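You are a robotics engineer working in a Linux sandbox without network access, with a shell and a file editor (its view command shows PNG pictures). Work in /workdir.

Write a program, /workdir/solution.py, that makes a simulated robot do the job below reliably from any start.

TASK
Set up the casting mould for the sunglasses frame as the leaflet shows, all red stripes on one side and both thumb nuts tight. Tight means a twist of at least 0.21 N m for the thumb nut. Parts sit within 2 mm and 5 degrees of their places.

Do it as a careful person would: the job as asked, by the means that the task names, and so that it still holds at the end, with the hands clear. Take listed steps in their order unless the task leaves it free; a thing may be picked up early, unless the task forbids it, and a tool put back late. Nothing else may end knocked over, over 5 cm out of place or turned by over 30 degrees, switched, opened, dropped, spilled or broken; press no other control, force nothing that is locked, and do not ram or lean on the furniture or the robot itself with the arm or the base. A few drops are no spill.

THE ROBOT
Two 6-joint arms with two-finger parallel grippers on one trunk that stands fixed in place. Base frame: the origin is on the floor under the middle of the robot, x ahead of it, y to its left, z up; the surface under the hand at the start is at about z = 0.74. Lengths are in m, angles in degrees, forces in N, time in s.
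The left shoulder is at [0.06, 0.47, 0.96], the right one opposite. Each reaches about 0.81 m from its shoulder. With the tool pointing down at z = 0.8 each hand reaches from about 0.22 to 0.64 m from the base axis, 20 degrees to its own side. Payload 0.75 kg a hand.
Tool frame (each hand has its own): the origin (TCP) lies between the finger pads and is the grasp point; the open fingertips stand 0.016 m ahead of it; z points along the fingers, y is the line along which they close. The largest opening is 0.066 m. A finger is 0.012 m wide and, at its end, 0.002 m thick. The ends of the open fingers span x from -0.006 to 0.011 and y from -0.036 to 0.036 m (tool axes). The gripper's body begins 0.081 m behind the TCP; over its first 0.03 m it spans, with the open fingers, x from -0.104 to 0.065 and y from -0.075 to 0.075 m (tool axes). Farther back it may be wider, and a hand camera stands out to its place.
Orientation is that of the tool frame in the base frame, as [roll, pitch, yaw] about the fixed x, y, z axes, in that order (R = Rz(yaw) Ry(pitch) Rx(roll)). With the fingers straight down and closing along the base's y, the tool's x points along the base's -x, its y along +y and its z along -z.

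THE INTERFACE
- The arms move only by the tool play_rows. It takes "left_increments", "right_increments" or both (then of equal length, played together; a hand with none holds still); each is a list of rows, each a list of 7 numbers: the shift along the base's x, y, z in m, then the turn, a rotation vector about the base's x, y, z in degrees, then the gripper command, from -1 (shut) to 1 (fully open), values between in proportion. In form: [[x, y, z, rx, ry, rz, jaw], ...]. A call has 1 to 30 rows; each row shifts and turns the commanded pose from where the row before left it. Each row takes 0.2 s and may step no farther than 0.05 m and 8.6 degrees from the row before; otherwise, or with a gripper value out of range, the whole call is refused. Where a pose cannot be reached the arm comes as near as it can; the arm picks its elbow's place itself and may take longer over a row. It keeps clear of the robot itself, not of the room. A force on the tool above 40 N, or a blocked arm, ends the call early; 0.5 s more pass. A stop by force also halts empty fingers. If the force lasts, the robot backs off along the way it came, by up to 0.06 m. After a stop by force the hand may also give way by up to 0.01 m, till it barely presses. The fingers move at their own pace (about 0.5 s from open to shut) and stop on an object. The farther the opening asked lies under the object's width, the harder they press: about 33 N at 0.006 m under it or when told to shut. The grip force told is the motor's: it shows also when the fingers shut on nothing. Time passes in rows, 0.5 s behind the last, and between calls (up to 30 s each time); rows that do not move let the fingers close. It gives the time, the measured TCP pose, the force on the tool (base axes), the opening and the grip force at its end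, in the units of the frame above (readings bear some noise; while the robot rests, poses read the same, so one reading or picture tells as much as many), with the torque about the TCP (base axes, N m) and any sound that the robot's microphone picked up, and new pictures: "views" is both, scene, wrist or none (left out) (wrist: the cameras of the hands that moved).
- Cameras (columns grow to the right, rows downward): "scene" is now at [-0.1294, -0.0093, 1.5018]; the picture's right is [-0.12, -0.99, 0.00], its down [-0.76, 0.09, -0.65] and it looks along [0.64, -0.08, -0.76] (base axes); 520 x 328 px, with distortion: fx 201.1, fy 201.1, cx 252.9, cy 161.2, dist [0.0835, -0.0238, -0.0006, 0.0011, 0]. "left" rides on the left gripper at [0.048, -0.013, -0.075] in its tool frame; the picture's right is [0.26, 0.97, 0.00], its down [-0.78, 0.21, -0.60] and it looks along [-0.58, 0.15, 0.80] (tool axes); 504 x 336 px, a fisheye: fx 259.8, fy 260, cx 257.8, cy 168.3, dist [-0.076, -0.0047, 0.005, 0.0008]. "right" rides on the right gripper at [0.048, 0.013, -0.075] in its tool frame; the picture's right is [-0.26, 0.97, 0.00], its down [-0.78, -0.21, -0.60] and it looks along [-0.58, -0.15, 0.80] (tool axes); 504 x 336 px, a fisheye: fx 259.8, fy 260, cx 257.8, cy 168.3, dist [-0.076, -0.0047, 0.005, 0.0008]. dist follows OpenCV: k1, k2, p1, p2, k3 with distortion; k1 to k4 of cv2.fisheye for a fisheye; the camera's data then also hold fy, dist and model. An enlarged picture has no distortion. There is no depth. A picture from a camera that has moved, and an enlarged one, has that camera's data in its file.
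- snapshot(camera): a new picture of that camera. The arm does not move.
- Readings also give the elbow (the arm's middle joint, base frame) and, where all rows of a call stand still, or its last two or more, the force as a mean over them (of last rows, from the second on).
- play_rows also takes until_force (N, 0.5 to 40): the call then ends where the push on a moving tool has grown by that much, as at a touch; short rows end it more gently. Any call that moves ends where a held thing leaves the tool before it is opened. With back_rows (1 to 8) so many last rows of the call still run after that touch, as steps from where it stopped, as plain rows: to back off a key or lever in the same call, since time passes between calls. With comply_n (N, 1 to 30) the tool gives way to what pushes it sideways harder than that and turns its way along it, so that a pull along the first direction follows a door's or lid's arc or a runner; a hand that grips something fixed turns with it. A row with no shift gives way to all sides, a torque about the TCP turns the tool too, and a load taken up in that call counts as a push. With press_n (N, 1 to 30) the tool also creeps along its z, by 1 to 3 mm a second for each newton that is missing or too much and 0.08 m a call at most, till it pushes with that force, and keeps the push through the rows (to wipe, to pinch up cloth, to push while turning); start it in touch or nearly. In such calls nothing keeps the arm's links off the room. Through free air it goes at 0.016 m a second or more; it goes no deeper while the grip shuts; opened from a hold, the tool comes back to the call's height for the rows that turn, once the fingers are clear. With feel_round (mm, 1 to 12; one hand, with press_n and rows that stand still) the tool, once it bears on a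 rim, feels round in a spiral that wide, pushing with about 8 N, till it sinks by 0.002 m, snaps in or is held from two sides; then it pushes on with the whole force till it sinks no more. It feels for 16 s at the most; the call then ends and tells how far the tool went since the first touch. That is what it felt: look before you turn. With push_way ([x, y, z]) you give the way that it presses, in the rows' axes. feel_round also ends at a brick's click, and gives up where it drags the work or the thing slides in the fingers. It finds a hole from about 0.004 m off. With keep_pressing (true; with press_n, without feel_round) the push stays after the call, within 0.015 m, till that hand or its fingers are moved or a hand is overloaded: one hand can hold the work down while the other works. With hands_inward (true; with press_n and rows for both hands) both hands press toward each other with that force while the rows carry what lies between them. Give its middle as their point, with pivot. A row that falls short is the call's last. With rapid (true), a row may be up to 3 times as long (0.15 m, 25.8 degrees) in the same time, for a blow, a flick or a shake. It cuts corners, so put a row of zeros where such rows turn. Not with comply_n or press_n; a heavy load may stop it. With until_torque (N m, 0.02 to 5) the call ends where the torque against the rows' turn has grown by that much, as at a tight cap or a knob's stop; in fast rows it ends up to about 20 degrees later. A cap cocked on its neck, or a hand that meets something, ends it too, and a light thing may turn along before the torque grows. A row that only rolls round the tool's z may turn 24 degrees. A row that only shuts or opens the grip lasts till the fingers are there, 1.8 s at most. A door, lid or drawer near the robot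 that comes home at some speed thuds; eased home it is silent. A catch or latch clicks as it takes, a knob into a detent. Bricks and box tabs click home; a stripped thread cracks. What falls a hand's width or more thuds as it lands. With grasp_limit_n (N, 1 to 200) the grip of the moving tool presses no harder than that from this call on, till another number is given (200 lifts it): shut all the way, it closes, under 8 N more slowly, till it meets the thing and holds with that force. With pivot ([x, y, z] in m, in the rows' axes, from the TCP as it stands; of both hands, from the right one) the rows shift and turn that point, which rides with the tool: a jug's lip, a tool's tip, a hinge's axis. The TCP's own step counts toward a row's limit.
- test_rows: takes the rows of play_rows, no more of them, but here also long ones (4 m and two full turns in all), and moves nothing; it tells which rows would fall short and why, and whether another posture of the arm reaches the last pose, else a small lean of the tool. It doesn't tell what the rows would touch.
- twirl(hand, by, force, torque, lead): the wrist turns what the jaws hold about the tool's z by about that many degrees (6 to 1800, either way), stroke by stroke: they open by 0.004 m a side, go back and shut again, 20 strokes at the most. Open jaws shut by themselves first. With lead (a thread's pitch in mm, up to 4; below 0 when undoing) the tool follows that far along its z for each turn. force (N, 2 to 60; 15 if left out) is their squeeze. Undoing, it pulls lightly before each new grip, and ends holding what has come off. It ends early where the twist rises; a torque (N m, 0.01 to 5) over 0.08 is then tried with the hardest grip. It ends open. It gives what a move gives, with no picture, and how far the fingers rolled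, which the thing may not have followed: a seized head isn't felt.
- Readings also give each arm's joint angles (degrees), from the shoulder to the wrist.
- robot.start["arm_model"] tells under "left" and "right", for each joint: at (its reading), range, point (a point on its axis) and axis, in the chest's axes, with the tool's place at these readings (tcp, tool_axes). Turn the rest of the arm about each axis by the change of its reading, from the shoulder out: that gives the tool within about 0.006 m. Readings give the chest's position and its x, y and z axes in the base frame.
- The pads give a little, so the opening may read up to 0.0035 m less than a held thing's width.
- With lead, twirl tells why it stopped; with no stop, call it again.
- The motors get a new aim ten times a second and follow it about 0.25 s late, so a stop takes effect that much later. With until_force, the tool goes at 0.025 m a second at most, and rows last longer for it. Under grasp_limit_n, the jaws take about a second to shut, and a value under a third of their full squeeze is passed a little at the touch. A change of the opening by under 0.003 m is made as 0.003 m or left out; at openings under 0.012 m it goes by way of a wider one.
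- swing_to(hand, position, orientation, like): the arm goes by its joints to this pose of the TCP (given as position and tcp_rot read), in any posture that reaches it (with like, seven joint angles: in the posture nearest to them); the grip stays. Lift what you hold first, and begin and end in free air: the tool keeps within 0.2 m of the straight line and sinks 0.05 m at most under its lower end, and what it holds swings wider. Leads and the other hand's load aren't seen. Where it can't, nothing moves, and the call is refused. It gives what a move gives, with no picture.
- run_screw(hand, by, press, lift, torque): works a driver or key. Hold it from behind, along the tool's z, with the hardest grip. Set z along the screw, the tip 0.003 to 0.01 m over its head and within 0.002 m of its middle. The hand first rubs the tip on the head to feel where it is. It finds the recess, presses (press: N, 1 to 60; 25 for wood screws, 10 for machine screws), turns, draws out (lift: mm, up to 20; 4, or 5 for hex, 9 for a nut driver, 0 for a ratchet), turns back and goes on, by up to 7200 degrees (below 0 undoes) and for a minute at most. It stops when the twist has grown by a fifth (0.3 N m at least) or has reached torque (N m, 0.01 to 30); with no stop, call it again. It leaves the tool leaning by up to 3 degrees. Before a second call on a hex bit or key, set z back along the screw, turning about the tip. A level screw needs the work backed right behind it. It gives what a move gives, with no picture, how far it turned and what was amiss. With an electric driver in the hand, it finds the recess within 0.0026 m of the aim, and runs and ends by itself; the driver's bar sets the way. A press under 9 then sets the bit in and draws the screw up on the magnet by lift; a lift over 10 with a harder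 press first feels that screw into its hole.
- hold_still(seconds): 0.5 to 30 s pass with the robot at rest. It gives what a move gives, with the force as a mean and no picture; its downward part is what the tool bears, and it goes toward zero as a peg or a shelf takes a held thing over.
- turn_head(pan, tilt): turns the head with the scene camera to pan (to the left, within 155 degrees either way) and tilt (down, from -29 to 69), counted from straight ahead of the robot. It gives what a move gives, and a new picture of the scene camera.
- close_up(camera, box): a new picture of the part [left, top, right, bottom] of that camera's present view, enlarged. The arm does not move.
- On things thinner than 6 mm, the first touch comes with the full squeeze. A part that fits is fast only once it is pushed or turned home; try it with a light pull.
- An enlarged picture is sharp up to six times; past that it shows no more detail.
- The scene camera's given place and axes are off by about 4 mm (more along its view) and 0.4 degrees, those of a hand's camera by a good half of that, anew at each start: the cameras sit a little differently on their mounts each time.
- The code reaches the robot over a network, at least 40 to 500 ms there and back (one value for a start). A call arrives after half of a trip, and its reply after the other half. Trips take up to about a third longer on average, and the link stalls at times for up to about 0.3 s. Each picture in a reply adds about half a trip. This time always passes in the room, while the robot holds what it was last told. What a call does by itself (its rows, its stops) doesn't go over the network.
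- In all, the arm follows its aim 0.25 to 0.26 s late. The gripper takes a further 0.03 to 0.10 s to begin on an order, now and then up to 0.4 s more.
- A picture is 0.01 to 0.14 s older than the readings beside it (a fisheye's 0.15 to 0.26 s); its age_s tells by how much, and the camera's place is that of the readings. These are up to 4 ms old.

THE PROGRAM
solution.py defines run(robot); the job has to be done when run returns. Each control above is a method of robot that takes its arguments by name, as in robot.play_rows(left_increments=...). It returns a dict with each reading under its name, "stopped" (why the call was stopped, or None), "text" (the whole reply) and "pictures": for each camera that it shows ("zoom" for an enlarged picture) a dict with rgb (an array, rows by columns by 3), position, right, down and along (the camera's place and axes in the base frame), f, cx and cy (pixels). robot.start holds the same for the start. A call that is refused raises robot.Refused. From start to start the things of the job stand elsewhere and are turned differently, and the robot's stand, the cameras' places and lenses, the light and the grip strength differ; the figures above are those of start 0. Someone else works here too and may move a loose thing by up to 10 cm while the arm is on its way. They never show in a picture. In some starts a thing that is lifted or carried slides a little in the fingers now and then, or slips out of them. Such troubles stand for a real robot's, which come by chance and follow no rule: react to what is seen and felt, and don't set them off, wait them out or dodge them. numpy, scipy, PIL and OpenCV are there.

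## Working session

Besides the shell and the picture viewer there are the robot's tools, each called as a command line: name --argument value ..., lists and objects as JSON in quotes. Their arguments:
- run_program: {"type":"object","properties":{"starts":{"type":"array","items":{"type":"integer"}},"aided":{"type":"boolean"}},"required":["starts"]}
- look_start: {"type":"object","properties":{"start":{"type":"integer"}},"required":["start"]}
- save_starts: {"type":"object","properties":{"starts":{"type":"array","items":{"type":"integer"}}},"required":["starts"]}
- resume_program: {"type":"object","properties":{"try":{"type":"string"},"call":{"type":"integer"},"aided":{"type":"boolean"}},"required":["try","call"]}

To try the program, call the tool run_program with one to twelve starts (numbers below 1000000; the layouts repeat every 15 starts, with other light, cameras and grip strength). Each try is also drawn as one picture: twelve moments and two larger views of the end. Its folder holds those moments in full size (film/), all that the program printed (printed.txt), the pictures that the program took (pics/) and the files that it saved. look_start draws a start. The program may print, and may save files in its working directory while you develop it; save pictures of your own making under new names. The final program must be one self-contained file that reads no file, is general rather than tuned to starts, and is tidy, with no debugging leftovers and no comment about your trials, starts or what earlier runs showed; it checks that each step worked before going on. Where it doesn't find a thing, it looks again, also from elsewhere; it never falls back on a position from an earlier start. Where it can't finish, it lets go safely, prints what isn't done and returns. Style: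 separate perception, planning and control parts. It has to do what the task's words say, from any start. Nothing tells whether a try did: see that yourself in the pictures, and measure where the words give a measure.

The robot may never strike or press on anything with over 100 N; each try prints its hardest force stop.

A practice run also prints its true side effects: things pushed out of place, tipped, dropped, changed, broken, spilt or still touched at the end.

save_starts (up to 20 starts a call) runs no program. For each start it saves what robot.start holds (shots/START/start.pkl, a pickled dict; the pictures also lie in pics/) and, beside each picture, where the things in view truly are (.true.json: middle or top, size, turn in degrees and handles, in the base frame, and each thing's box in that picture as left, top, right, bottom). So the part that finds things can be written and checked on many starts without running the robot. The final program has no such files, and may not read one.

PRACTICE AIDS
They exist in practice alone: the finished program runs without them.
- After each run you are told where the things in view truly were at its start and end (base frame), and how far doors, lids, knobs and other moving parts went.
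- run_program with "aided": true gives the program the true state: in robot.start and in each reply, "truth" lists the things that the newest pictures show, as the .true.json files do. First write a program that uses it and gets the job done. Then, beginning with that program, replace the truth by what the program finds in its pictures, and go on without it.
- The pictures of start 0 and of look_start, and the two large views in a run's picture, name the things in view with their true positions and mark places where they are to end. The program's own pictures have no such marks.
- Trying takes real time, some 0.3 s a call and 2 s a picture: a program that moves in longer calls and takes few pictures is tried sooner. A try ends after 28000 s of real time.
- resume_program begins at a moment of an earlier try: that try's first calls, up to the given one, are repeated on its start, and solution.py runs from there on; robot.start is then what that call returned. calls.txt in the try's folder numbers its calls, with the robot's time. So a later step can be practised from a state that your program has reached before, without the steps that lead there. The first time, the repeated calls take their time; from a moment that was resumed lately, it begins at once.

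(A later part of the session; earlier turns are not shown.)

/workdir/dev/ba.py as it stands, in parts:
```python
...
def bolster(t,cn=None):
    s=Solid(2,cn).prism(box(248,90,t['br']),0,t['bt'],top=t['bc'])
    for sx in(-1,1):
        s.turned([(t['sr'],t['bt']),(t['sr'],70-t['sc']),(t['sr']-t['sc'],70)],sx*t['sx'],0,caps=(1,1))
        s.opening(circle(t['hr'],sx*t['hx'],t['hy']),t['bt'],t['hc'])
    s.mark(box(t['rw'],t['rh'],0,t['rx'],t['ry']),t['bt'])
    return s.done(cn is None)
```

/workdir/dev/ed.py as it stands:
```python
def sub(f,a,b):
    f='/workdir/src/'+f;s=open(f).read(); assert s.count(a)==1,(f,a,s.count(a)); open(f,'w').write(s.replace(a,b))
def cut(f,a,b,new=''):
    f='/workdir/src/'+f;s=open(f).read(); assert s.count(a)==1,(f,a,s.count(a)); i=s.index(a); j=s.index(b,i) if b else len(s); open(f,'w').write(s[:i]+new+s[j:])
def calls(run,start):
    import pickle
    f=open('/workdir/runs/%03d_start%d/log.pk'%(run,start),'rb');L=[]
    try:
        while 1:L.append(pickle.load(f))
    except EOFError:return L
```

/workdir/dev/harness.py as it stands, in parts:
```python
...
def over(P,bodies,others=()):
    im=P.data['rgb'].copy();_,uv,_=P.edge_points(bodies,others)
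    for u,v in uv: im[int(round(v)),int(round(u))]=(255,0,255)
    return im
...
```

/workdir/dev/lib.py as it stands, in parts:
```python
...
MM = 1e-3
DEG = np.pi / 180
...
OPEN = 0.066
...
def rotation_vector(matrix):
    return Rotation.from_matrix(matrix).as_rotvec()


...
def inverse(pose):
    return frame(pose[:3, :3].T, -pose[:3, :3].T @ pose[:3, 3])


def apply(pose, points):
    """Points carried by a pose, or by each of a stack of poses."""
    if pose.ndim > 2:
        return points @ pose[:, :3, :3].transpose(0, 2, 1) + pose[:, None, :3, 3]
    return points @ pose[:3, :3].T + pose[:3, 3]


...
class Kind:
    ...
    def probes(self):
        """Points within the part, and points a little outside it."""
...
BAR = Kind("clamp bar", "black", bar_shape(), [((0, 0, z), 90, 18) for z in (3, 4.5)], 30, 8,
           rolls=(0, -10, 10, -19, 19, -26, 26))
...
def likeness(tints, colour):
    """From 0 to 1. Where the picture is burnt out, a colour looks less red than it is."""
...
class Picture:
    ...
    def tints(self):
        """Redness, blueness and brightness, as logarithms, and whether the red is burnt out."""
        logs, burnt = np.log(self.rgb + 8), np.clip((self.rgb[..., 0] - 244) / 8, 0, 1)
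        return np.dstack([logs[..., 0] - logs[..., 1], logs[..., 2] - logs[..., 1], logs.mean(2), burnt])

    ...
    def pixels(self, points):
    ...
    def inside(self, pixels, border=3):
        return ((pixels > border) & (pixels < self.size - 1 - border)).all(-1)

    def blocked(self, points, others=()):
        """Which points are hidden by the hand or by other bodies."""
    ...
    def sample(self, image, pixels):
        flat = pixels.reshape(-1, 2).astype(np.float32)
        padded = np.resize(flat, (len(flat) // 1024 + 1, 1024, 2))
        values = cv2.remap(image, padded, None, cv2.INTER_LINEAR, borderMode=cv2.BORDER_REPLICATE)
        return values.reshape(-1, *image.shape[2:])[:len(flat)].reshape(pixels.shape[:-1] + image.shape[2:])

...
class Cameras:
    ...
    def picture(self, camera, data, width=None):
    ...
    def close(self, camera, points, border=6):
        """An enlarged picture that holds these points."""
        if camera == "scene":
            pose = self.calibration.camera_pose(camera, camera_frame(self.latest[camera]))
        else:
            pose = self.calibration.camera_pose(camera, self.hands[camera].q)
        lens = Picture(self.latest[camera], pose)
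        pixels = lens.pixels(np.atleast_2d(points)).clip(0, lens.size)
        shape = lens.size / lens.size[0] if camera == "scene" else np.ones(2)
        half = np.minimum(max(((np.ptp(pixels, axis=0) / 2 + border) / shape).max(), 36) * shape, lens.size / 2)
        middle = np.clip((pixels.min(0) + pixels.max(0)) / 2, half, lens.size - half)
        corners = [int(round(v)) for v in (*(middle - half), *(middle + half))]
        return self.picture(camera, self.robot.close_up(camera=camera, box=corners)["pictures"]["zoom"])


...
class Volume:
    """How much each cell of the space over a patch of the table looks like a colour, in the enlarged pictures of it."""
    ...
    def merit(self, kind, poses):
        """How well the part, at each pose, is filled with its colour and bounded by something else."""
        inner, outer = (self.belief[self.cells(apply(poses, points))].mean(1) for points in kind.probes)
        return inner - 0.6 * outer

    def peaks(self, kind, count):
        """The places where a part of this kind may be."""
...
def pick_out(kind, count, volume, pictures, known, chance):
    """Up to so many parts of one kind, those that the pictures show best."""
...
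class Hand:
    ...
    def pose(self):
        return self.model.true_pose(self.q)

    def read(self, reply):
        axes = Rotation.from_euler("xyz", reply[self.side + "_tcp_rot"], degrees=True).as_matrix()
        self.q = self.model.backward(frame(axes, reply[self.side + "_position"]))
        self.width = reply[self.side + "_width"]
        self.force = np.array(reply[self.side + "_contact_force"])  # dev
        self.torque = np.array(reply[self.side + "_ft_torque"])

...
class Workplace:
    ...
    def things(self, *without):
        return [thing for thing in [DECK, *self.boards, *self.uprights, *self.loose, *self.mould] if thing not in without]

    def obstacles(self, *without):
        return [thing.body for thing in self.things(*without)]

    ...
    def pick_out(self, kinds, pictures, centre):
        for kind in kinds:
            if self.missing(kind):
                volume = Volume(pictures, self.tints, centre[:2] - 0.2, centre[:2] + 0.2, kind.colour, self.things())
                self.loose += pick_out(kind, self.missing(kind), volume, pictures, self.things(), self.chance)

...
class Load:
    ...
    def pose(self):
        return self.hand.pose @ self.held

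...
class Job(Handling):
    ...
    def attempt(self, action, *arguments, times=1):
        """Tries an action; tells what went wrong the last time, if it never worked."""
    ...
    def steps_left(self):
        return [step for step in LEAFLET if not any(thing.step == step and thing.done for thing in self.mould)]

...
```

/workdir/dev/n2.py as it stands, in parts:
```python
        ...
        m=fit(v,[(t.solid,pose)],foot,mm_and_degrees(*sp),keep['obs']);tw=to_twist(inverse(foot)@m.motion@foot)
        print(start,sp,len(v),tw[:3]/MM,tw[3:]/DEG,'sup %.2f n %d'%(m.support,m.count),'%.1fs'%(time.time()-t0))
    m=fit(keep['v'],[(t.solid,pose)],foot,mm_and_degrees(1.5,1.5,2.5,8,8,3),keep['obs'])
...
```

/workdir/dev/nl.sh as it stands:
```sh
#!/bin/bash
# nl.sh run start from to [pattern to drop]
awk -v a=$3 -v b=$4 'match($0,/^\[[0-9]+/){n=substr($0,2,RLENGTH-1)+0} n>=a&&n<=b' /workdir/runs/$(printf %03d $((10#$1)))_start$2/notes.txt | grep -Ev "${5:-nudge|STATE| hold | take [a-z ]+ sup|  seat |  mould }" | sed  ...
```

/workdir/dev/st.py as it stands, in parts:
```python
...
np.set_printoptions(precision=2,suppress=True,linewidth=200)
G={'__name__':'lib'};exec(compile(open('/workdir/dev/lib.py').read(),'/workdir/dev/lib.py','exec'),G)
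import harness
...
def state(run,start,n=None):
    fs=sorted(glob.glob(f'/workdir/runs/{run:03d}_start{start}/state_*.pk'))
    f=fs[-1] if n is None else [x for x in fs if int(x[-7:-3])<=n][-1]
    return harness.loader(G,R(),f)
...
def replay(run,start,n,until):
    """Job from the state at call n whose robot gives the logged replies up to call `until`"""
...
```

```bash
cd /workdir && cat src/e_survey.py; grep -n "step *11" runs/041_start221/notes.txt | head -3; grep -n "step *11" runs/041_start236/notes.txt | head -4;  grep -n "TROUBLE" runs/041_start236/notes.txt | head -4
```

```text
class TableMap:
    """The scene picture laid flat on the table, with its tints counted from the table's own."""

    CELL, CORNER, CELLS = 2.5 * MM, np.array([0.15, -0.8]), (360, 600)

    def __init__(self, picture):
        self.picture = picture
        self.places = self.CORNER + self.CELL * np.moveaxis(np.indices(self.CELLS), 0, -1)
        tints = self.flattened(picture.tints, 0)
        middle = tints[(np.abs(self.places - [0.55, -0.05]) < [0.2, 0.42]).all(-1)]
        counts, *bins = np.histogram2d(middle[:, 0], middle[:, 1], 100, [(-0.6, 0.6)] * 2)
        peak = np.unravel_index(ndimage.gaussian_filter(counts, 1.5).argmax(), counts.shape)
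        self.tint = np.median(middle[np.hypot(middle[:, 0] - bins[0][peak[0]], middle[:, 1] - bins[1][peak[1]]) < 0.04], axis=0)
        regions, _ = ndimage.label(ndimage.binary_opening(likeness(tints - self.tint, "table") > 0.3, iterations=2))
        self.bare = regions == np.bincount(regions[regions > 0]).argmax()
        self.top = self.covered_by(self.places[self.bare])

    def covered_by(self, points):
        """The cells within the points' convex hull."""
        cells = np.round((points[:, 1::-1] - self.CORNER[::-1]) / self.CELL).astype(np.int32)
        return cv2.fillConvexPoly(np.zeros(self.CELLS, np.uint8), cv2.convexHull(cells), 1) > 0

    def flattened(self, image, height):
        return self.picture.sample(image, self.picture.pixels(np.dstack([self.places, np.full(self.CELLS, TABLE + height)])))

    def patches(self, colour, height):
        """How much each cell looks like a colour. Black is told by what lies beside it, since the table may be dark too."""
        tints = self.flattened(self.picture.tints, height) - np.float32(self.tint)
        darkness = cv2.morphologyEx(tints[..., 2], cv2.MORPH_BLACKHAT, np.ones((19, 19)))
        patch = np.minimum(darkness / 1.3, 1) * (1 - likeness(tints, "teal")) if colour == "black" else likeness(tints, colour)
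        return patch * self.top * self.flattened(self.picture.free_of(self.picture.blockers), height)

    def rectangles(self, colour, height, size, count=1):
        """The poses on the table of the patches of this colour that are most like a rectangle of this size."""
        patch = self.patches(colour, height)
        cells = np.round(np.array(size) / self.CELL).astype(int) | 1
        found, merits = [], []
        for yaw in np.arange(-180, -90 if size[0] == size[1] else 0, 2):
            turn = cv2.getRotationMatrix2D((300, 180), -yaw, 1) + [[0, 0, 50], [0, 0, 170]]
            turned = cv2.warpAffine(patch, turn, (700, 700))
            inner, outer = (cv2.boxFilter(turned, -1, (cells[::-1] + grow).tolist(), normalize=False) for grow in (0, 8))
            merit = inner / cells.prod() - (outer - inner) / ((cells + 8).prod() - cells.prod())
            for _ in range(count):
                _, best, _, spot = cv2.minMaxLoc(merit)
                cv2.circle(merit, spot, int(cells.min()), 0, -1)
                found.append([*(self.CORNER + self.CELL * (cv2.invertAffineTransform(turn) @ [*spot, 1])[::-1]), yaw * DEG])
                merits.append(best)
        merits = np.where(np.array(merits) > 0.12, merits, -np.inf)
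        places = distinct(np.array(found), merits, [min(size), min(size), np.inf], count)
        return [flat_frame(x, y, TABLE, yaw) for x, y, yaw in places]

    def uprights(self, bolster, things):
        """The wall at the table's right edge and the leaflet that stands behind the bolster."""
        x, y = np.moveaxis(self.places - bolster[:2, 3], -1, 0)
        edge = self.places[self.top & (np.abs(x) < 0.1), 1].min()
        wall = Solid(20).prism(box(1400, 100, 0, 0, -50), 0, 700).finish()
        found = [Thing(wall, flat_frame(0.3, edge, TABLE, 0), colours=COLOURS)]
        covered = ~self.bare & (x > 0.06) & (x < 0.36) & (np.abs(y) < 0.45)
        for thing in things:
            covered &= ~self.covered_by(apply(thing.pose, 1.1 * thing.solid.corners))
        regions, count = ndimage.label(ndimage.binary_opening(covered, np.ones((21, 21))))
        if count:
            foot = self.places[regions == np.bincount(regions[regions > 0]).argmax()] / MM
            foot = foot[ConvexHull(foot).vertices]
            leaflet = Solid(20).loft([(foot, 0), (foot + [50, 0], 320)]).finish()
            found.append(Thing(leaflet, frame(None, UP * TABLE), colours=COLOURS))
        return found


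def lay_flat(pictures, thing, others, white):
    """Refines a large thing's place, and tells its front from its back by its edges and its stripe."""
    options = []
    for turn in (0, np.pi)[:1 + (thing.solid.stripe is not None)]:
        pose = thing.pose @ frame(rot_z(turn))
        match = fit(pictures, [(thing.solid, pose)], pose, mm_and_degrees(5, 5, 0.3, 0.05, 0.05, 1.5), others)
        pose, merit = match.motion @ pose, match.support
        if thing.solid.stripe is not None:
            stripe = apply(pose, thing.solid.stripe + np.outer(np.linspace(-20, 20, 9), [MM, 0, 0]))
            merit += np.clip(pictures[0].sample(pictures[0].tints, pictures[0].pixels(stripe))[:, 0].mean() - white[0], 0.2, 0.6)
        options.append((merit, flat_frame(*pose[:2, 3], thing.pose[2, 3], yaw_of(pose))))
    thing.pose = max(options, key=lambda option: option[0])[1]


class Volume:
    """How much each cell of the space over a patch of the table looks like a colour, in the enlarged pictures of it."""

    CELL, LAYERS = 1.25 * MM, 64

    def __init__(self, pictures, whites, low, high, colour, known):
        self.corner, self.shape = np.r_[low, TABLE], np.r_[((high - low) / self.CELL).astype(int), self.LAYERS]
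        alike = [thing.body for thing in known if colour in thing.colours or thing.solid.radius < 0.05]
        total = np.zeros((self.LAYERS, *self.shape[:2], 2), np.uint8)
        for picture in pictures:
            free = picture.free_of(picture.blockers + alike) * (1 - 0.6 * picture.tints[..., 3])
            image = np.uint8(10 * np.dstack([free * likeness(picture.tints - whites[picture.camera], colour), free]) + 0.5)
            lens = np.r_[np.c_[np.diag(picture.focal), picture.centre], [UP]] @ inverse(picture.pose)[:3]
            for k, layer in enumerate(total):
                plane = np.c_[[0, self.CELL, 0, 0], [self.CELL, 0, 0, 0], [*(self.corner + UP * k * self.CELL), 1]]
                cv2.add(layer, cv2.warpPerspective(image, lens @ plane, layer.shape[1::-1], flags=cv2.WARP_INVERSE_MAP), layer)
        self.belief = np.dstack([layer[..., 0] / (layer[..., 1] + np.float32(8)) for layer in total])
        self.floor = np.full(self.shape[:2], TABLE)
        for thing in [thing for thing in known if thing.solid.radius > 0.11]:
            corners = apply(thing.pose, thing.solid.pieces[0])
            outline = cv2.convexHull(np.round((corners - self.corner)[:, 1::-1] / self.CELL).astype(np.int32))
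            under = cv2.fillConvexPoly(np.zeros(self.shape[:2], np.uint8), outline, 1) > 0
            self.floor[under] = np.maximum(self.floor[under], corners[:, 2].max())

    def cells(self, points):
        return tuple(np.moveaxis(((points - self.corner) / self.CELL + 0.5).astype(int).clip(0, self.shape - 1), -1, 0))

    def merit(self, kind, poses):
        """How well the part, at each pose, is filled with its colour and bounded by something else."""
        inner, outer = (self.belief[self.cells(apply(poses, points))].mean(1) for points in kind.probes)
        return inner - 0.6 * outer

    def peaks(self, kind, count):
        """The places where a part of this kind may be."""
        sizes = np.ptp(kind.probes[0], axis=0)
        width = max(int(sizes[:2].min() * 0.7 / self.CELL), 3)
        layers = np.ascontiguousarray(self.belief[..., 2::2])
        peak = cv2.blur(layers, (width, width)) - 0.6 * cv2.blur(layers, (3 * width, 3 * width))
        heights = TABLE + self.CELL * np.arange(2, self.LAYERS, 2) - self.floor[..., None]
        peak *= (heights > 1 * MM) & (heights < kind.height + 10 * MM)
        cells = np.argwhere((peak == peak.max(2, keepdims=True)) & (peak > 0.06))
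        places = self.corner + (cells * [1, 1, 2] + [0, 0, 2]) * self.CELL
        return distinct(places, peak[tuple(cells.T)], [max(kind.solid.radius, 10 * MM)] * 2 + [1], count)

    def settled(self, kind, poses, lifts):
        points = apply(poses, kind.solid.cloud[::len(kind.solid.cloud) // 70])
        floors = self.floor[self.cells(points)[:2]]
        return shifted(poses, UP * (lifts * (floors.min(1) > TABLE) - (points[..., 2] - floors).min(1))[:, None])

    def guesses(self, kind, place, chance):
        """Poses near a place that suit the colours, their merits, and whether they stand (0), lie (1) or lean (2)."""
        seeds = [(rot_z(yaw) @ rest[:3, :3], lift, min(k, 1)) for k, rest in enumerate(kind.rests)
                 for lift in (0, -7 * MM, 7 * MM)[:1 + 2 * (k == 0)]
                 for yaw in np.arange(0, 360, 360 if kind.round and abs(rest[2, 2]) > 0.99 else 30) * DEG]
        seeds += [(axes, 0, 2) for axes in Rotation.random(60, chance).as_matrix()]
        seeds += [(rotation(chance.normal(size=3) * 0.3) @ rot_z(yaw), -7 * MM, 2) for yaw in np.arange(0, 360, 15) * DEG]
        axes, lifts, sorts = map(np.array, zip(*seeds))
        centres, tries = np.tile(place, (len(seeds), 1)), 24
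        for step in (1, 0.7, 0.5, 0.35, 0.25, 0.15, 0.1):
            jolts = chance.normal(size=(len(seeds), tries, 6)) * step * (np.arange(tries) > 0)[:, None]
            jolts[..., 3:5] *= (sorts == 2)[:, None, None]
            poses = from_twist((jolts * np.repeat([0.3 * kind.solid.radius, 0.2], 3)).reshape(-1, 6))
            poses[:, :3, :3] = poses[:, :3, :3] @ np.repeat(axes, tries, 0)
            poses[:, :3, 3] += np.repeat(centres, tries, 0) - poses[:, :3, :3] @ kind.probes[0].mean(0)
            poses = self.settled(kind, poses, np.repeat(lifts, tries))
            merits = self.merit(kind, poses).reshape(-1, tries)
            best = poses[merits.argmax(1) + tries * np.arange(len(seeds))]
            axes, centres = best[:, :3, :3], apply(best, kind.probes[0].mean(0)[None])[:, 0]
        return best, merits.max(1), sorts


def apart(kind, pose, others):
    """How far a part at one pose is from being at each of the others, by its farthest point."""
    ends = kind.solid.middle + kind.solid.radius * np.r_[np.eye(3), -np.eye(3)][2::3 if kind.round else 1]
    alike = kind.alike[::ROUND] if kind.round else kind.alike
    return np.linalg.norm(apply(others, ends)[:, None] - apply(pose @ alike, ends), axis=-1).max(-1).min(-1)


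def levelled(kind, pose):
    """The pose, set right if it is nearly one in which the part rests."""
    ups = np.einsum("aij,rj->ari", (pose @ kind.alike)[:, :3, :3], kind.rests[:, 2, :3]).reshape(-1, 3)
    up, middle = ups[ups[:, 2].argmax()], frame(None, apply(pose, kind.solid.middle))
    return middle @ frame(rotation(np.cross(up, UP))) @ inverse(middle) @ pose if up[2] > np.cos(4 * DEG) else pose


def pick_out(kind, count, volume, pictures, known, chance):
    """Up to so many parts of one kind, those that the pictures show best."""

    def judged(pose, spread):
        middle = apply(pose, kind.solid.middle)
        views = [picture for picture in pictures
                 if picture.inside(picture.pixels(middle)) and not picture.blocked(middle[None])[0]]
        near = [thing.body for thing in known if thing.solid.distance(apply(inverse(thing.pose), middle[None]), 0.04) < 0.04]
        match = align(views, [(kind.solid, pose)], frame(None, middle), mm_and_degrees(*spread), (14, 8, 4, 2), near)
        pose = match.motion @ pose
        askew = np.arccos((pose @ kind.alike)[:, 2, 2].max().clip(-1, 1))
        return (match.support * match.count / (match.count + 20) * (len(views) > 1) + 0.5 * volume.merit(kind, pose[None])[0]
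                - 0.02 * min(askew / (20 * DEG), 1) - 0.03 * (askew > 100 * DEG)), pose

    guesses = [volume.guesses(kind, place, chance) for place in volume.peaks(kind, count + (7 if kind.colour == "pale" else 4))]
    least = 0.45 * min(sorted((merits.max() for _, merits, _ in guesses), reverse=True)[:count], default=0)
    options, found = [], []
    for poses, merits, sorts in guesses:
        merits[merits < max(least, merits.max() - 0.2)] = -np.inf
        for sort in [0] * 6 + [1] * 4 + [2] * (20 if kind.cap < kind.height else 5):
            best = np.where(sorts == sort, merits, -np.inf)
            if np.isfinite(best.max()):
                options.append(judged(poses[best.argmax()], [2, 2, 1, 2, 2, 10] if sort < 2 else [2, 2, 2, 8, 8, 8]))
                merits[apart(kind, poses[best.argmax()], poses) < 3 * MM] = -np.inf
    middle = frame(None, kind.solid.middle)
    turns = [middle @ frame(np.diag(signs)) @ inverse(middle) for signs in ((1, 1, 1), (1, -1, -1), (-1, 1, -1), (-1, -1, 1))]
    while options and len(found) < count:
        pose = max(options, key=lambda option: option[0])[1]
        score, pose = max((judged(pose @ turn, [2, 2, 2, 5, 5, 5]) for turn in turns), key=lambda option: option[0])
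        thing = Thing(kind.solid, levelled(kind, pose), kind)
        found.append((score, thing))
        options = [option for option in options
                   if np.linalg.norm(apply(option[1], kind.solid.middle) - thing.middle) > min(1.2 * kind.solid.radius, 0.02)]
    return [thing for score, thing in found if score > 0.66]


def table_tint(pictures, table):
    """The table's tint as one camera sees it."""
    places = table.places[ndimage.binary_erosion(table.bare, iterations=6)][::7]
    points, tints = np.c_[places, np.full(len(places), TABLE)], []
    for picture in pictures:
        shown = points[picture.inside(picture.pixels(points))]
        tints.append(picture.sample(picture.tints, picture.pixels(shown[~picture.blocked(shown)])))
    return np.median(np.concatenate(tints), axis=0) * np.float32([1, 1, 1, 0])
559:[673|1422|1419|131]   step  11 clamp bar
627:[751|1601|1810|138]   step  11 clamp bar
643:[783|1671|1899|141]   step  11 clamp bar
803:[923|1704|1664|200]   step  11 clamp bar
853:[970|1805|1884|213]   step  11 clamp bar
880:[999|1862|1939|223]   step  11 clamp bar
886:[1024|1906|1962|225]   step  11 clamp bar
175:[291|584|592|90]   TROUBLE  the blue lens core is not where it was
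451:[577|1122|1106|117]   TROUBLE  the guide pin does not go into its place
517:[639|1219|1220|132]   TROUBLE  the hinge insert does not sit right
575:[697|1320|1311|148]   TROUBLE  the hinge insert does not sit right
```

```bash
cd /workdir && W=190 dev/nl.sh 041 236 923 1100 'nudge' | head -80; ls runs/041_start236 | head -0; ls runs/041_start236/state_* | tr '\n' ' ' | sed 's#runs/041_start236/##g'
```

```text
923 fit sight_mould mm [0.78 -0.75 -0.12] deg [0.11 -0.37 -0.04] sup 0.75 n 2875
923 fit measure mm [-0.16 -1.15 0.43] deg [-0.51 0.1 -0.] sup 0.79 n 3731
923 seat cover plate side 1.2 high -0.0..0.9 lean 0.5 sup 0.79 n 3731 2
923 step 11 clamp bar
923 STATE 923
923 plan clamp bar left cost 3.83 w18 final True lean 38>39 q [-58. 51. 69. 5. 19. -144.] end [419. -90. 780.]
926 fit pinch mm [-0.92 0.66 1.42] deg [-0.1 -0.62 -0.55] sup 0.69 n 1889
931 pinch [-0.67 -0.14 -1.38] [0.1 0.5 -0.36]
935 fit check_hold mm [-1.96 -0.51 0.18] deg [-3.44 0.54 -2.16] sup 0.74 n 1566
935 fit check_hold mm [-2.43 -0.49 0.09] deg [-3.56 0.7 -2.24] sup 0.75 n 1566
935 fit check_hold mm [0.17 -0.35 -0.03] deg [4.22 0.31 2.6] sup 0.71 n 1592
935 carry 11 clamp bar
935 replan clamp bar left cost 0.82 w18 final True lean 30>30 q [-53. 59. 50. -21. 45. -129.] end [419. -90. 780.]
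939 fit check_hold mm [4.31 0.12 -2.41] deg [-0.28 0.02 -0.12] sup 0.69 n 1282
939 fit check_hold mm [7.02 -0.1 -3.07] deg [-1.18 0.28 -0.66] sup 0.73 n 1249
939 fit sight_mould mm [-0.16 0.67 -1.33] deg [-0.21 -0.27 -0.16] sup 0.67 n 3040
947 near [2.13 -1.3 5.45] [-0.62 -0.5 0.2]
948 sink [1.79 -1.23 35.5] [-0.7 -0.14 -0.01]
949 bear 0.7 3 [1.49 -0.45 35.75] [-0.39 -0.08 -0.06]
950 bear 1.3 3 [1.71 0.41 35.71] [-0.17 0.06 0.15]
951 bear 0.7 7 [1.82 0.83 35.69] [-0.07 0.06 0.15]
952 bear 2 3 [1.63 1.43 35.59] [-0.06 0.05 0.25]
953 bear 2.8 3 [1.8 1.73 35.4] [-0.07 0.06 0.14]
954 bear 0.7 14 [2.31 14.27 6.24] [2.93 1.23 0.07]
955 home [2.65 9.16 5.69] [2.19 1.12 -0.46]
961 fit sight_mould mm [-4.78 0.32 0.37] deg [0.06 -1.36 1.03] sup 0.74 n 4897
961 fit measure mm [0.57 -1.17 -0.22] deg [1.39 3.98 -3.59] sup 0.52 n 1397
961 seat clamp bar side 8.2 high -8.1..7.6 lean 4.2 sup 0.52 n 1397 2
964 fit sight_mould mm [1.66 0.34 -0.8] deg [-0.15 -1.36 -0.09] sup 0.65 n 6168
964 fit measure mm [0.07 -0.96 8.75] deg [-0.69 0.67 -3.51] sup 0.49 n 2971
964 seat clamp bar side 7.7 high 7.4..10.1 lean 1.0 sup 0.49 n 2971 4
967 fit sight_mould mm [0.29 -0.56 -0.57] deg [0.2 -0.74 0.2] sup 0.62 n 6650
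967 fit sight_mould mm [0.28 -0.54 -0.48] deg [0.21 -0.66 0.2] sup 0.62 n 6634
967 fit measure mm [-0.3 -0.26 7.34] deg [-2.63 2.26 -2.49] sup 0.47 n 4761
967 seat clamp bar side 5.2 high 2.8..11.9 lean 3.5 sup 0.47 n 4761 6
970 fit sight_mould mm [-0.04 0.3 0.24] deg [0.18 -0.11 -0.15] sup 0.57 n 5306
970 fit sight_mould mm [0. 0.17 0.13] deg [0.21 -0.19 -0.12] sup 0.57 n 5313
970 fit measure mm [-0.39 0.01 7.] deg [-1.87 2.2 -2.42] sup 0.49 n 6773
970 seat clamp bar side 5.0 high 2.6..11.4 lean 2.9 sup 0.49 n 6773 8
970 TROUBLE the clamp bar does not sit right
970 step 11 clamp bar
970 STATE 970
972 aside clamp bar left cost 1.24 w18 final True lean 38>40 q [-14. 44. 89. -48. 58. -58.] end [475. 225. 760.]
976 fit pinch mm [-3.58 1.01 -0.71] deg [-0.72 1.23 -1.04] sup 0.46 n 1858
981 pinch [0.5 0.13 -1.36] [0.18 0.25 0.22]
982 TROUBLE the fingers missed the clamp bar
982 carry 11 clamp bar
989 fit sight_mould mm [-1.74 -0.4 0.5] deg [0.12 -1.05 0.08] sup 0.76 n 5445
989 fit measure mm [-0. -0.78 0.37] deg [5.61 2.96 -2.3] sup 0.35 n 1790
989 seat clamp bar side 5.7 high -6.3..7.0 lean 6.3 sup 0.35 n 1790 2
993 fit sight_mould mm [1.45 0.09 0.75] deg [0.34 -0.43 0.03] sup 0.69 n 6266
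993 fit measure mm [0.09 -1.05 0.24] deg [-20.4 3.32 -3.22] sup 0.46 n 3603
993 seat clamp bar side 9.3 high -8.4..8.4 lean 20.2 sup 0.46 n 3603 4
996 fit sight_mould mm [0.44 0.14 -0.41] deg [0.07 -0.02 -0.12] sup 0.63 n 6663
996 fit sight_mould mm [0.44 0.13 -0.43] deg [0.06 -0.03 -0.13] sup 0.63 n 6654
996 fit measure mm [-0.25 -1.16 1.43] deg [-15.38 4.48 -2.45] sup 0.44 n 5395
996 seat clamp bar side 7.2 high -8.9..11.5 lean 15.8 sup 0.44 n 5395 6
999 fit sight_mould mm [-0.54 -1.23 0.02] deg [0.08 -1.07 0.1] sup 0.71 n 5025
999 fit measure mm [-0.6 -2.2 3.99] deg [-15.56 6.38 -1.19] sup 0.41 n 6844
999 seat clamp bar side 6.5 high -10.3..17.9 lean 16.6 sup 0.41 n 6844 8
999 fit measure mm [4.31 0.74 -3.61] deg [-15.57 0.16 -4.73] sup 0.44 n 6350
999 seat clamp bar side 12.8 high -7.2..-0.3 lean 15.4 sup 0.44 n 6350 8
999 TROUBLE the clamp bar is not to be seen in its place
999 step 11 clamp bar
999 STATE 999
1010 fit search_plate mm [-1.01 9.15 -8.22] deg [-1.76 -2.07 3.76] sup 0.70 n 379
1017 fit search_plate mm [1.72 -2.6 -3.23] deg [-0.22 1.27 1.1] sup 0.58 n 28
1024 fit search_plate mm [10.53 8.75 -6.73] deg [-5.71 -1.76 4.21] sup 0.75 n 574
1024 TROUBLE no clamp bar is to be seen
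1024 step 11 clamp bar
1024 STATE 1024
1036 fit search_plate mm [6.65 -6.19 2.47] deg [-2.4 -3.92 5.8] sup 0.67 n 561
1043 fit search_plate mm [1.67 -0.77 -3.76] deg [0.21 1.51 1.1] sup 0.56 n 39
1050 fit search_plate mm [2.18 9.13 -7.84] deg [2.45 1.4 4.34] sup 0.61 n 647
1050 TROUBLE no clamp bar is to be seen
1050 step 11 clamp bar
1050 STATE 1050
1061 fit search_plate mm [-0.84 9.15 -7.03] deg [-2.77 2.42 4.31] sup 0.68 n 893
1068 fit search_plate mm [1.54 -1.62 -3.34] deg [-0.09 1.52 0.58] sup 0.60 n 39
1076 fit search_plate mm [11.19 13.9 -6.05] deg [-11.4 -1.91 5.44] sup 0.67 n 902
state_0162.pk state_0201.pk state_0241.pk state_0287.pk state_0291.pk state_0343.pk state_0379.pk state_0419.pk state_0453.pk state_0478.pk state_0511.pk state_0547.pk state_0605.pk state_0639.pk state_0669.pk state_0697.pk state_0735.pk state_0766.pk state_0797.pk state_0850.pk state_0923.pk state_0970.pk state_0999.pk state_1024.pk state_1050.pk state_1076.pk state_1101.pk state_1126.pk state_1152.pk state_1177.pk state_1203.pk state_1231.pk state_1258.pk state_1284.pk state_1309.pk state_1334.pk state_1359.pk state_1386.pk state_1411.pk state_1436.pk state_1461.pk state_1486.pk state_1514.pk 
```

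```bash
cd /workdir && W=190 dev/nl.sh 041 221 770 1000 'nudge|bear' | head -90; cat exp/common.py | head -80
```

```text
770 fit search_plate mm [-1.01 -6.63 2.47] deg [11.1 0.96 0.34] sup 0.57 n 2785
770 plan clamp bar right cost 3.47 w18 final True lean 30>19 q [54. 38. 87. -23. 45. -22.] end [410. -88. 780.]
773 fit pinch mm [-1.2 2.28 2.26] deg [1.32 0.7 1.29] sup 0.53 n 1437
783 STOPPED play_rows stopped in row 3 (right hand): the force on the tool passed its limit at 40 N (the readings are from after the stop); the commanded pose is now the measured one
783 TROUBLE the right arm was stopped: stopped in row 3 (right hand): the force on the tool passed its limit at 40 N (the readings are from after the stop); the commanded pose is now the mea
783 step 11 clamp bar
783 STATE 783
787 plan clamp bar right cost 3.56 w18 final True lean 32>24 q [58. 47. 71. -28. 67. -19.] end [410. -88. 780.]
790 fit pinch mm [-0.63 -4.05 1.23] deg [3.31 1.27 2.67] sup 0.56 n 1310
799 STOPPED play_rows stopped in row 6 (right hand): the force on the tool passed its limit at 40 N (the readings are from after the stop); the commanded pose is now the measured one
799 TROUBLE the right arm was stopped: stopped in row 6 (right hand): the force on the tool passed its limit at 40 N (the readings are from after the stop); the commanded pose is now the mea
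799 step 11 clamp bar
799 STATE 799
803 plan clamp bar left cost 3.86 w18 final True lean 36>35 q [-57. 52. 66. -5. 26. 42.] end [410. -88. 780.]
807 fit pinch mm [-3.66 2.13 -3.72] deg [-4.33 -1.77 -3.81] sup 0.66 n 955
818 pinch [-2.05 -1.61 -0.28] [0.28 0.37 0.09]
819 TROUBLE the fingers missed the clamp bar
819 carry 11 clamp bar
833 fit search_plate mm [0.08 0.83 5.17] deg [5.65 0.61 0.34] sup 0.61 n 1679
833 TROUBLE the clamp bar lies where no hand can take it
833 step 11 clamp bar
833 STATE 833
844 fit search_plate mm [-11.52 -5.47 -4.05] deg [15.3 0.1 -0.] sup 0.58 n 2068
851 fit search_plate mm [-1.06 6.54 2.96] deg [3.68 -0.17 -0.48] sup 0.61 n 1488
858 fit search_plate mm [3.45 3.56 4.46] deg [5.57 -0.57 -0.05] sup 0.57 n 1516
858 TROUBLE no clamp bar is to be seen
858 step 11 clamp bar
858 STATE 858
869 fit search_plate mm [-3.49 6.98 3.21] deg [6.1 -0.16 -0.24] sup 0.68 n 1843
876 fit search_plate mm [0.55 1.08 -1.77] deg [-1.23 0.65 0.57] sup 0.52 n 908
884 fit search_plate mm [-0.05 0.56 -0.47] deg [1.02 -0.26 -0.14] sup 0.51 n 1464
884 TROUBLE no clamp bar is to be seen
884 step 11 clamp bar
884 STATE 884
895 fit search_plate mm [3.44 5.5 5.28] deg [4.22 0.49 0.2] sup 0.63 n 1254
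902 fit search_plate mm [-12.33 2.9 1.13] deg [2.28 -0.55 -0.4] sup 0.49 n 1353
909 fit search_plate mm [2.84 4.19 -5.72] deg [0.45 -0.47 -0.18] sup 0.64 n 1072
909 TROUBLE no clamp bar is to be seen
909 step 11 clamp bar
909 STATE 909
920 fit search_plate mm [-1.16 2.7 0.91] deg [1.21 -0.34 -0.22] sup 0.65 n 1036
927 fit search_plate mm [-5.93 -9.25 -10.8] deg [15.75 -0.05 0.01] sup 0.67 n 1234
934 fit search_plate mm [-0.07 -5.44 -2.06] deg [13.54 -1.79 0.22] sup 0.50 n 1560
934 TROUBLE no clamp bar is to be seen
934 step 11 clamp bar
934 STATE 934
945 fit search_plate mm [3.01 4.74 -5.14] deg [5.54 -0.21 -0.01] sup 0.77 n 846
952 fit search_plate mm [0.68 -5.15 -3.79] deg [19.17 0.95 0.35] sup 0.60 n 2959
959 fit search_plate mm [10.48 4.1 10.29] deg [7.09 -0.01 -0.22] sup 0.59 n 1940
959 TROUBLE no clamp bar is to be seen
959 step 11 clamp bar
959 STATE 959
971 fit search_plate mm [-12.21 -10.08 -9.63] deg [-18.87 -0.08 0.04] sup 0.73 n 1154
978 fit search_plate mm [-0.57 6.88 2.46] deg [1.73 -0. -0.11] sup 0.63 n 1377
985 fit search_plate mm [5.79 -12.6 -9.35] deg [-17.17 -0.2 0.27] sup 0.73 n 1153
985 TROUBLE no clamp bar is to be seen
985 step 11 clamp bar
985 STATE 985
997 fit search_plate mm [-3.36 2.03 2.33] deg [-2.25 -3.05 0.77] sup 0.57 n 1288
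997 TROUBLE the clamp bar lies where no hand can take it
997 step 11 clamp bar
997 STATE 997
import sys,pickle,json,os; sys.path.insert(0,'/workdir/dev')
from rec import guarded
import harness
def run(robot): guarded(robot,lambda r:body(harness.start(r,globals()),r))
```

```bash
cd /workdir/dev && cat > t9.py <<'EOF'
from st import *
import time
from ed import calls
J=state(41,236,970)
L=calls(41,236)
pics=[]
for n in range(955,971):
    c=L[n];r=c['r']
    if c['name']=='close_up':
        d=dict(r['pictures']['zoom']);d['rgb']=cv2.imdecode(d['rgb'],1)
        pics.append(J.cameras.picture('left',d,OPEN))
print(len(pics),[p.size for p in pics])
bar=next(t for t in J.loose if t.kind is BAR);J.loose.remove(bar)
t0=time.time()
c=bar.middle
vol=Volume(pics,J.tints,c[:2]-.2,c[:2]+.2,'black',J.things())
print('peaks',vol.peaks(BAR,5)/MM)
import re
src=open('/workdir/dev/lib.py').read()
s=src[src.index('def pick_out(kind, count'):src.index('def table_tint')].replace('return [thing for score, thing in found if score > 0.66]','return found')
exec(s,G)
for sc,t in G['pick_out'](BAR,2,vol,pics,J.things(),J.chance):
    rel=inverse(J.bolster.pose)@t.pose
    print(sc,apply(rel,BAR.solid.middle)/MM,rotation_vector(rel[:3,:3])/DEG,vol.merit(BAR,t.pose[None]),time.time()-t0)
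    ims=[harness.over(p,[t.body],J.obstacles()) for p in pics]
    cv2.imwrite('/workdir/v/a%.2f.png'%sc,np.hstack([cv2.resize(i,(400,400)) for i in ims])[...,::-1])
EOF
python3 t9.py; ls -t ../v | head -3
```

```text
4 [array([504, 504]), array([504, 504]), array([504, 504]), array([504, 504])]
peaks [[ 424.94  -17.66  795.  ]
 [ 419.94 -186.41  782.5 ]
 [ 246.19  -51.41  745.  ]
 [ 414.94  109.84  747.5 ]
 [ 292.44 -186.41  742.5 ]]
0.6020907801968416 [-26.32   7.67  54.84] [121.33  -3.94  -2.36] [0.2] 2.746701240539551
0.4196994075141117 [96.55 -2.67 46.73] [  3.9    5.19 178.43] [0.09] 2.799100875854492
a0.42.png
a0.60.png
a.png
```

```bash
cd /workdir/v && python3 -c "
import cv2,numpy as np
cv2.imwrite('a.png',np.vstack([cv2.imread('a0.60.png'),cv2.imread('a0.42.png')]))"; rm a0.*.png
```

```text
(no output)
```

View /workdir/v/a.png

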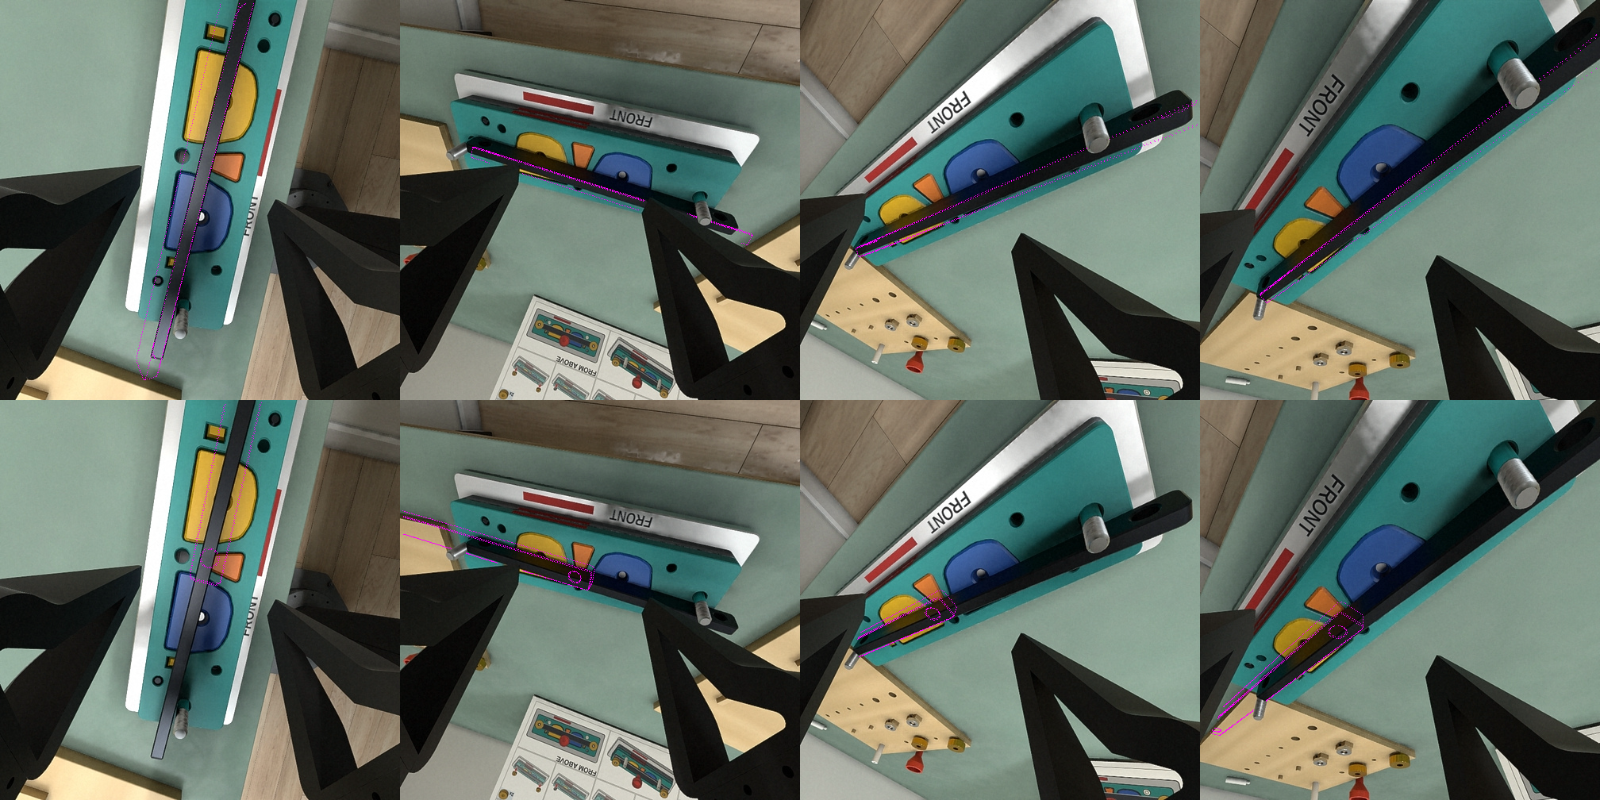

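```bash
cd /workdir/dev && grep -l search_plate ../runs/*/notes.txt; cat > t10.py <<'EOF'
from st import *
import re,sys
fit0=G['fit']
def colour(J,pictures,kind,pose):
    out=[]
    for p in pictures:
        if p.camera=='scene': continue
        pts=apply(pose,kind.probes[0]);pts=pts[p.inside(p.pixels(pts))]
        pts=pts[~p.blocked(pts)] if len(pts) else pts
        if len(pts): out.append(likeness(p.sample(p.tints,p.pixels(pts))-J.tints[p.camera],kind.colour))
    return (np.concatenate(out).mean(),sum(map(len,out))) if out else (0,0)
def fit_(pictures,bodies,anchor,spread,others=()):
    m=fit0(pictures,bodies,anchor,spread,others)
    f=sys._getframe(1);who=f.f_code.co_name
    if who in('search_plate','pinch'):
        J=f.f_locals['self'];kind=f.f_locals.get('kind') or f.f_locals['thing'].kind
        pose=m.motion@bodies[0][1]
        if kind.large: print('   ',who,kind.name,'sup %.2f n %d'%(m.support,m.count),'colour %.2f n %d'%colour(J,pictures,kind,pose),(pose[:3,3]/MM).round(),flush=True)
    return m
G['fit']=fit_
for f in sorted(glob.glob('/workdir/runs/0[34]*/notes.txt')):
    s=open(f).read()
    run,start=map(int,re.findall(r'\d+',f.split('/')[3]))
    if 'search_plate' not in s or run<34: continue
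    states=[int(x) for x in re.findall(r'STATE (\d+)',s)]
    calls_=[int(x) for x in re.findall(r'\[(\d+)\|[\d|]+\] +fit search_plate',s)]
    done=set()
    for c in calls_:
        st_=max(x for x in states if x<c)
        if st_ in done or len(done)>=4: continue
        done.add(st_);nxt=min([x for x in states if x>st_] or [c+1])
        print(run,start,st_,nxt)
        try:
            J=replay(run,start,st_,nxt);J.lost=getattr(J,'lost',{})
            J.attempt.__func__(J,J.advance,J.steps_left()[0])
        except Done: pass
        except BaseException as e: print('ERR',repr(e))
EOF
timeout 560 python3 t10.py 2>&1 | cut -c1-150
```

```text
../runs/025_start4/notes.txt
../runs/034_start109/notes.txt
../runs/034_start114/notes.txt
../runs/036_start115/notes.txt
../runs/037_start115/notes.txt
../runs/039_start116/notes.txt
../runs/039_start124/notes.txt
../runs/041_start221/notes.txt
../runs/041_start236/notes.txt
34 109 608 725
    pinch cover plate sup 0.76 n 3345 colour 0.50 n 93 [483. 246. 760.]
34 114 683 755
    pinch clamp bar sup 0.76 n 1647 colour 0.21 n 96 [596. 299. 760.]
Setback: the left arm was stopped: stopped in row 16 (left hand): the held thing left the tool; the commanded pose is now the measured one.
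36 115 648 770
Setback: list index out of range.
37 115 648 723
Setback: list index out of range.
39 116 801 814
Setback: 'left'.
39 116 814 825
Setback: 'left'.
39 116 825 836
Setback: 'left'.
39 116 836 848
Setback: 'left'.
39 124 202 292
    pinch cavity plate sup 0.79 n 2310 colour 0.76 n 87 [388. 228. 759.]
41 221 673 751
    pinch clamp bar sup 0.65 n 1883 colour 0.61 n 109 [647. 176. 759.]
Setback: (685, 'play_rows', 'snapshot').
41 221 751 783
    search_plate clamp bar sup 0.73 n 1265 colour 0.04 n 155 [366. -86. 743.]
    search_plate clamp bar sup 0.58 n 2808 colour 0.14 n 158 [368. -90. 755.]
Setback: there is no free way for the left arm.
41 221 799 833
    pinch clamp bar sup 0.66 n 955 colour 0.12 n 62 [363. -92. 754.]
Setback: (825, 'play_rows', 'snapshot').
41 221 833 858
    search_plate clamp bar sup 0.58 n 2067 colour 0.06 n 151 [373. -67. 748.]
    search_plate clamp bar sup 0.61 n 1480 colour 0.07 n 139 [385. -93. 755.]
    search_plate clamp bar sup 0.57 n 1516 colour 0.07 n 100 [385. -68. 756.]
Setback: no clamp bar is to be seen.
41 236 999 1024
    search_plate clamp bar sup 0.71 n 380 colour 0.04 n 178 [452. -70. 744.]
    search_plate clamp bar sup 0.61 n 56 colour 0.20 n 152 [ 437. -104.  749.]
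    search_plate clamp bar sup 0.55 n 634 colour 0.10 n 144 [435. -68. 747.]
Setback: no clamp bar is to be seen.
41 236 1024 1050
    search_plate clamp bar sup 0.67 n 559 colour 0.09 n 176 [436. -76. 755.]
    search_plate clamp bar sup 0.56 n 76 colour 0.18 n 155 [ 438. -103.  749.]
    search_plate clamp bar sup 0.62 n 815 colour 0.03 n 154 [453. -62. 744.]
Setback: no clamp bar is to be seen.
41 236 1050 1076
    search_plate clamp bar sup 0.69 n 894 colour 0.04 n 142 [452. -70. 745.]
    search_plate clamp bar sup 0.61 n 40 colour 0.20 n 131 [ 426. -103.  750.]
    search_plate clamp bar sup 0.67 n 733 colour 0.03 n 179 [452. -74. 745.]
Setback: no clamp bar is to be seen.
41 236 1076 1101
    search_plate clamp bar sup 0.62 n 459 colour 0.31 n 152 [450. -70. 753.]
Setback: the clamp bar lies where no hand can take it.
```

```bash
cd /workdir && for r in 034_start109 034_start114 036_start115 037_start115 039_start124 025_start4; do echo $r; grep -B1 -A2 search_plate runs/$r/notes.txt | cut -c1-150 | head -6; done; grep search_plate runs/041_start2{21,36}/notes.txt | sed 's/.*sup //' | awk '{print $1, $3}' | sort -r | head -30 | tr '\n' ';'
```

```text
034_start109
[680|1574|1515|169]   seat hinge insert side 0.4 high -1.0..-0.9 lean 1.3 sup 0.49 n 689 8
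[689|1595|1529|171]      fit search_plate mm [ 1.53 -7.88  9.23] deg [-2.49 -3.78 -3.12] sup 0.77 n 6267
[689|1595|1529|171]   plan cover plate left cost 0.95 w60 final True lean 24>20 q [ -52.   55.   57.  -14.   55. -133.] end [401. -46. 768.]
[693|1607|1536|171]      fit pinch mm [-0.   -0.41  0.48] deg [-0.31  0.67 -0.11] sup 0.76 n 3397
034_start114
[696|1329|1398|143]   carry  11 clamp bar
[707|1352|1414|144]      fit search_plate mm [ 0.3  -8.12  7.69] deg [-3.08  0.28  0.44] sup 0.68 n 2665
[707|1352|1414|144]   plan clamp bar left cost 0.87 w18 final True lean 15>15 q [-53.  57.  49. -11.  63.  41.] end [400. -42. 780.]
[710|1359|1419|144]      fit pinch mm [-0.1  -1.76  0.9 ] deg [ 2.02 -3.55 -0.27] sup 0.74 n 1496
036_start115
[695|1317|400|34]   carry  10 cover plate
[706|1335|412|36]      fit search_plate mm [ 0.01  9.09 -3.39] deg [17.45  0.    0.07] sup 0.74 n 6528
[712|1348|419|37]      fit sight_mould mm [-0.4  -1.15 -0.18] deg [-0.05 -0.34  0.04] sup 0.66 n 2834
[712|1348|419|37]      fit measure mm [ 0.28 -0.01 -0.6 ] deg [0.46 0.51 0.06] sup 0.69 n 102
037_start115
[687|1301|52|12]   carry  10 cover plate
[698|1322|65|13]      fit search_plate mm [  0.83 -14.9   19.08] deg [ 5.71 -7.12 -5.1 ] sup 0.67 n 7262
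[698|1322|65|13]   aside cover plate left cost 0.64 w60 final True lean 6>5 q [-32.  40.  86.  -0.  59.  35.] end [454. 226. 759.]
[701|1325|67|14]      fit pinch mm [-0.07 -0.35 -0.05] deg [-0.25 -0.38 -0.02] sup 0.72 n 3039
039_start124
[226|517|550|107]   carry  2 cavity plate
[237|540|564|109]      fit search_plate mm [ 0.46 -2.7   5.86] deg [1.   0.57 0.29] sup 0.73 n 3948
[242|550|570|109]      fit sight_mould mm [ 0.12 -0.19 -0.05] deg [0.03 0.12 0.06] sup 0.81 n 1042
[242|550|570|109]      fit measure mm [-0.32  0.53  0.97] deg [ 0.11 -0.16 -0.03] sup 0.76 n 159
025_start4
[187|409|440|69] STATE 187
[197|432|457|70]      fit search_plate mm [ 1.06 -4.76  6.49] deg [ 0.46 -3.3  -2.55] sup 0.77 n 4178
[197|432|457|70]   plan cover plate left cost 0.79 w60 final True lean 23>20 q [ -52.   55.   57.  -14.   55. -133.] end [402. -46. 768.]
[201|444|465|71]      fit take mm [-0.02 -0.67  1.15] deg [ 0.02  0.7  -0.12] sup 0.76 n 3291
0.85 89;0.77 846;0.76 570;0.75 574;0.75 532;0.74 496;0.73 379;0.73 1266;0.73 1154;0.73 1153;0.73 1147;0.72 548;0.72 31;0.72 1585;0.72 1339;0.71 252;0.70 595;0.70 379;0.69 741;0.69 1399;0.69 1172;0.68 963;0.68 893;0.68 473;0.68 447;0.68 1843;0.68 142;0.67 902;0.67 561;0.67 51;
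```

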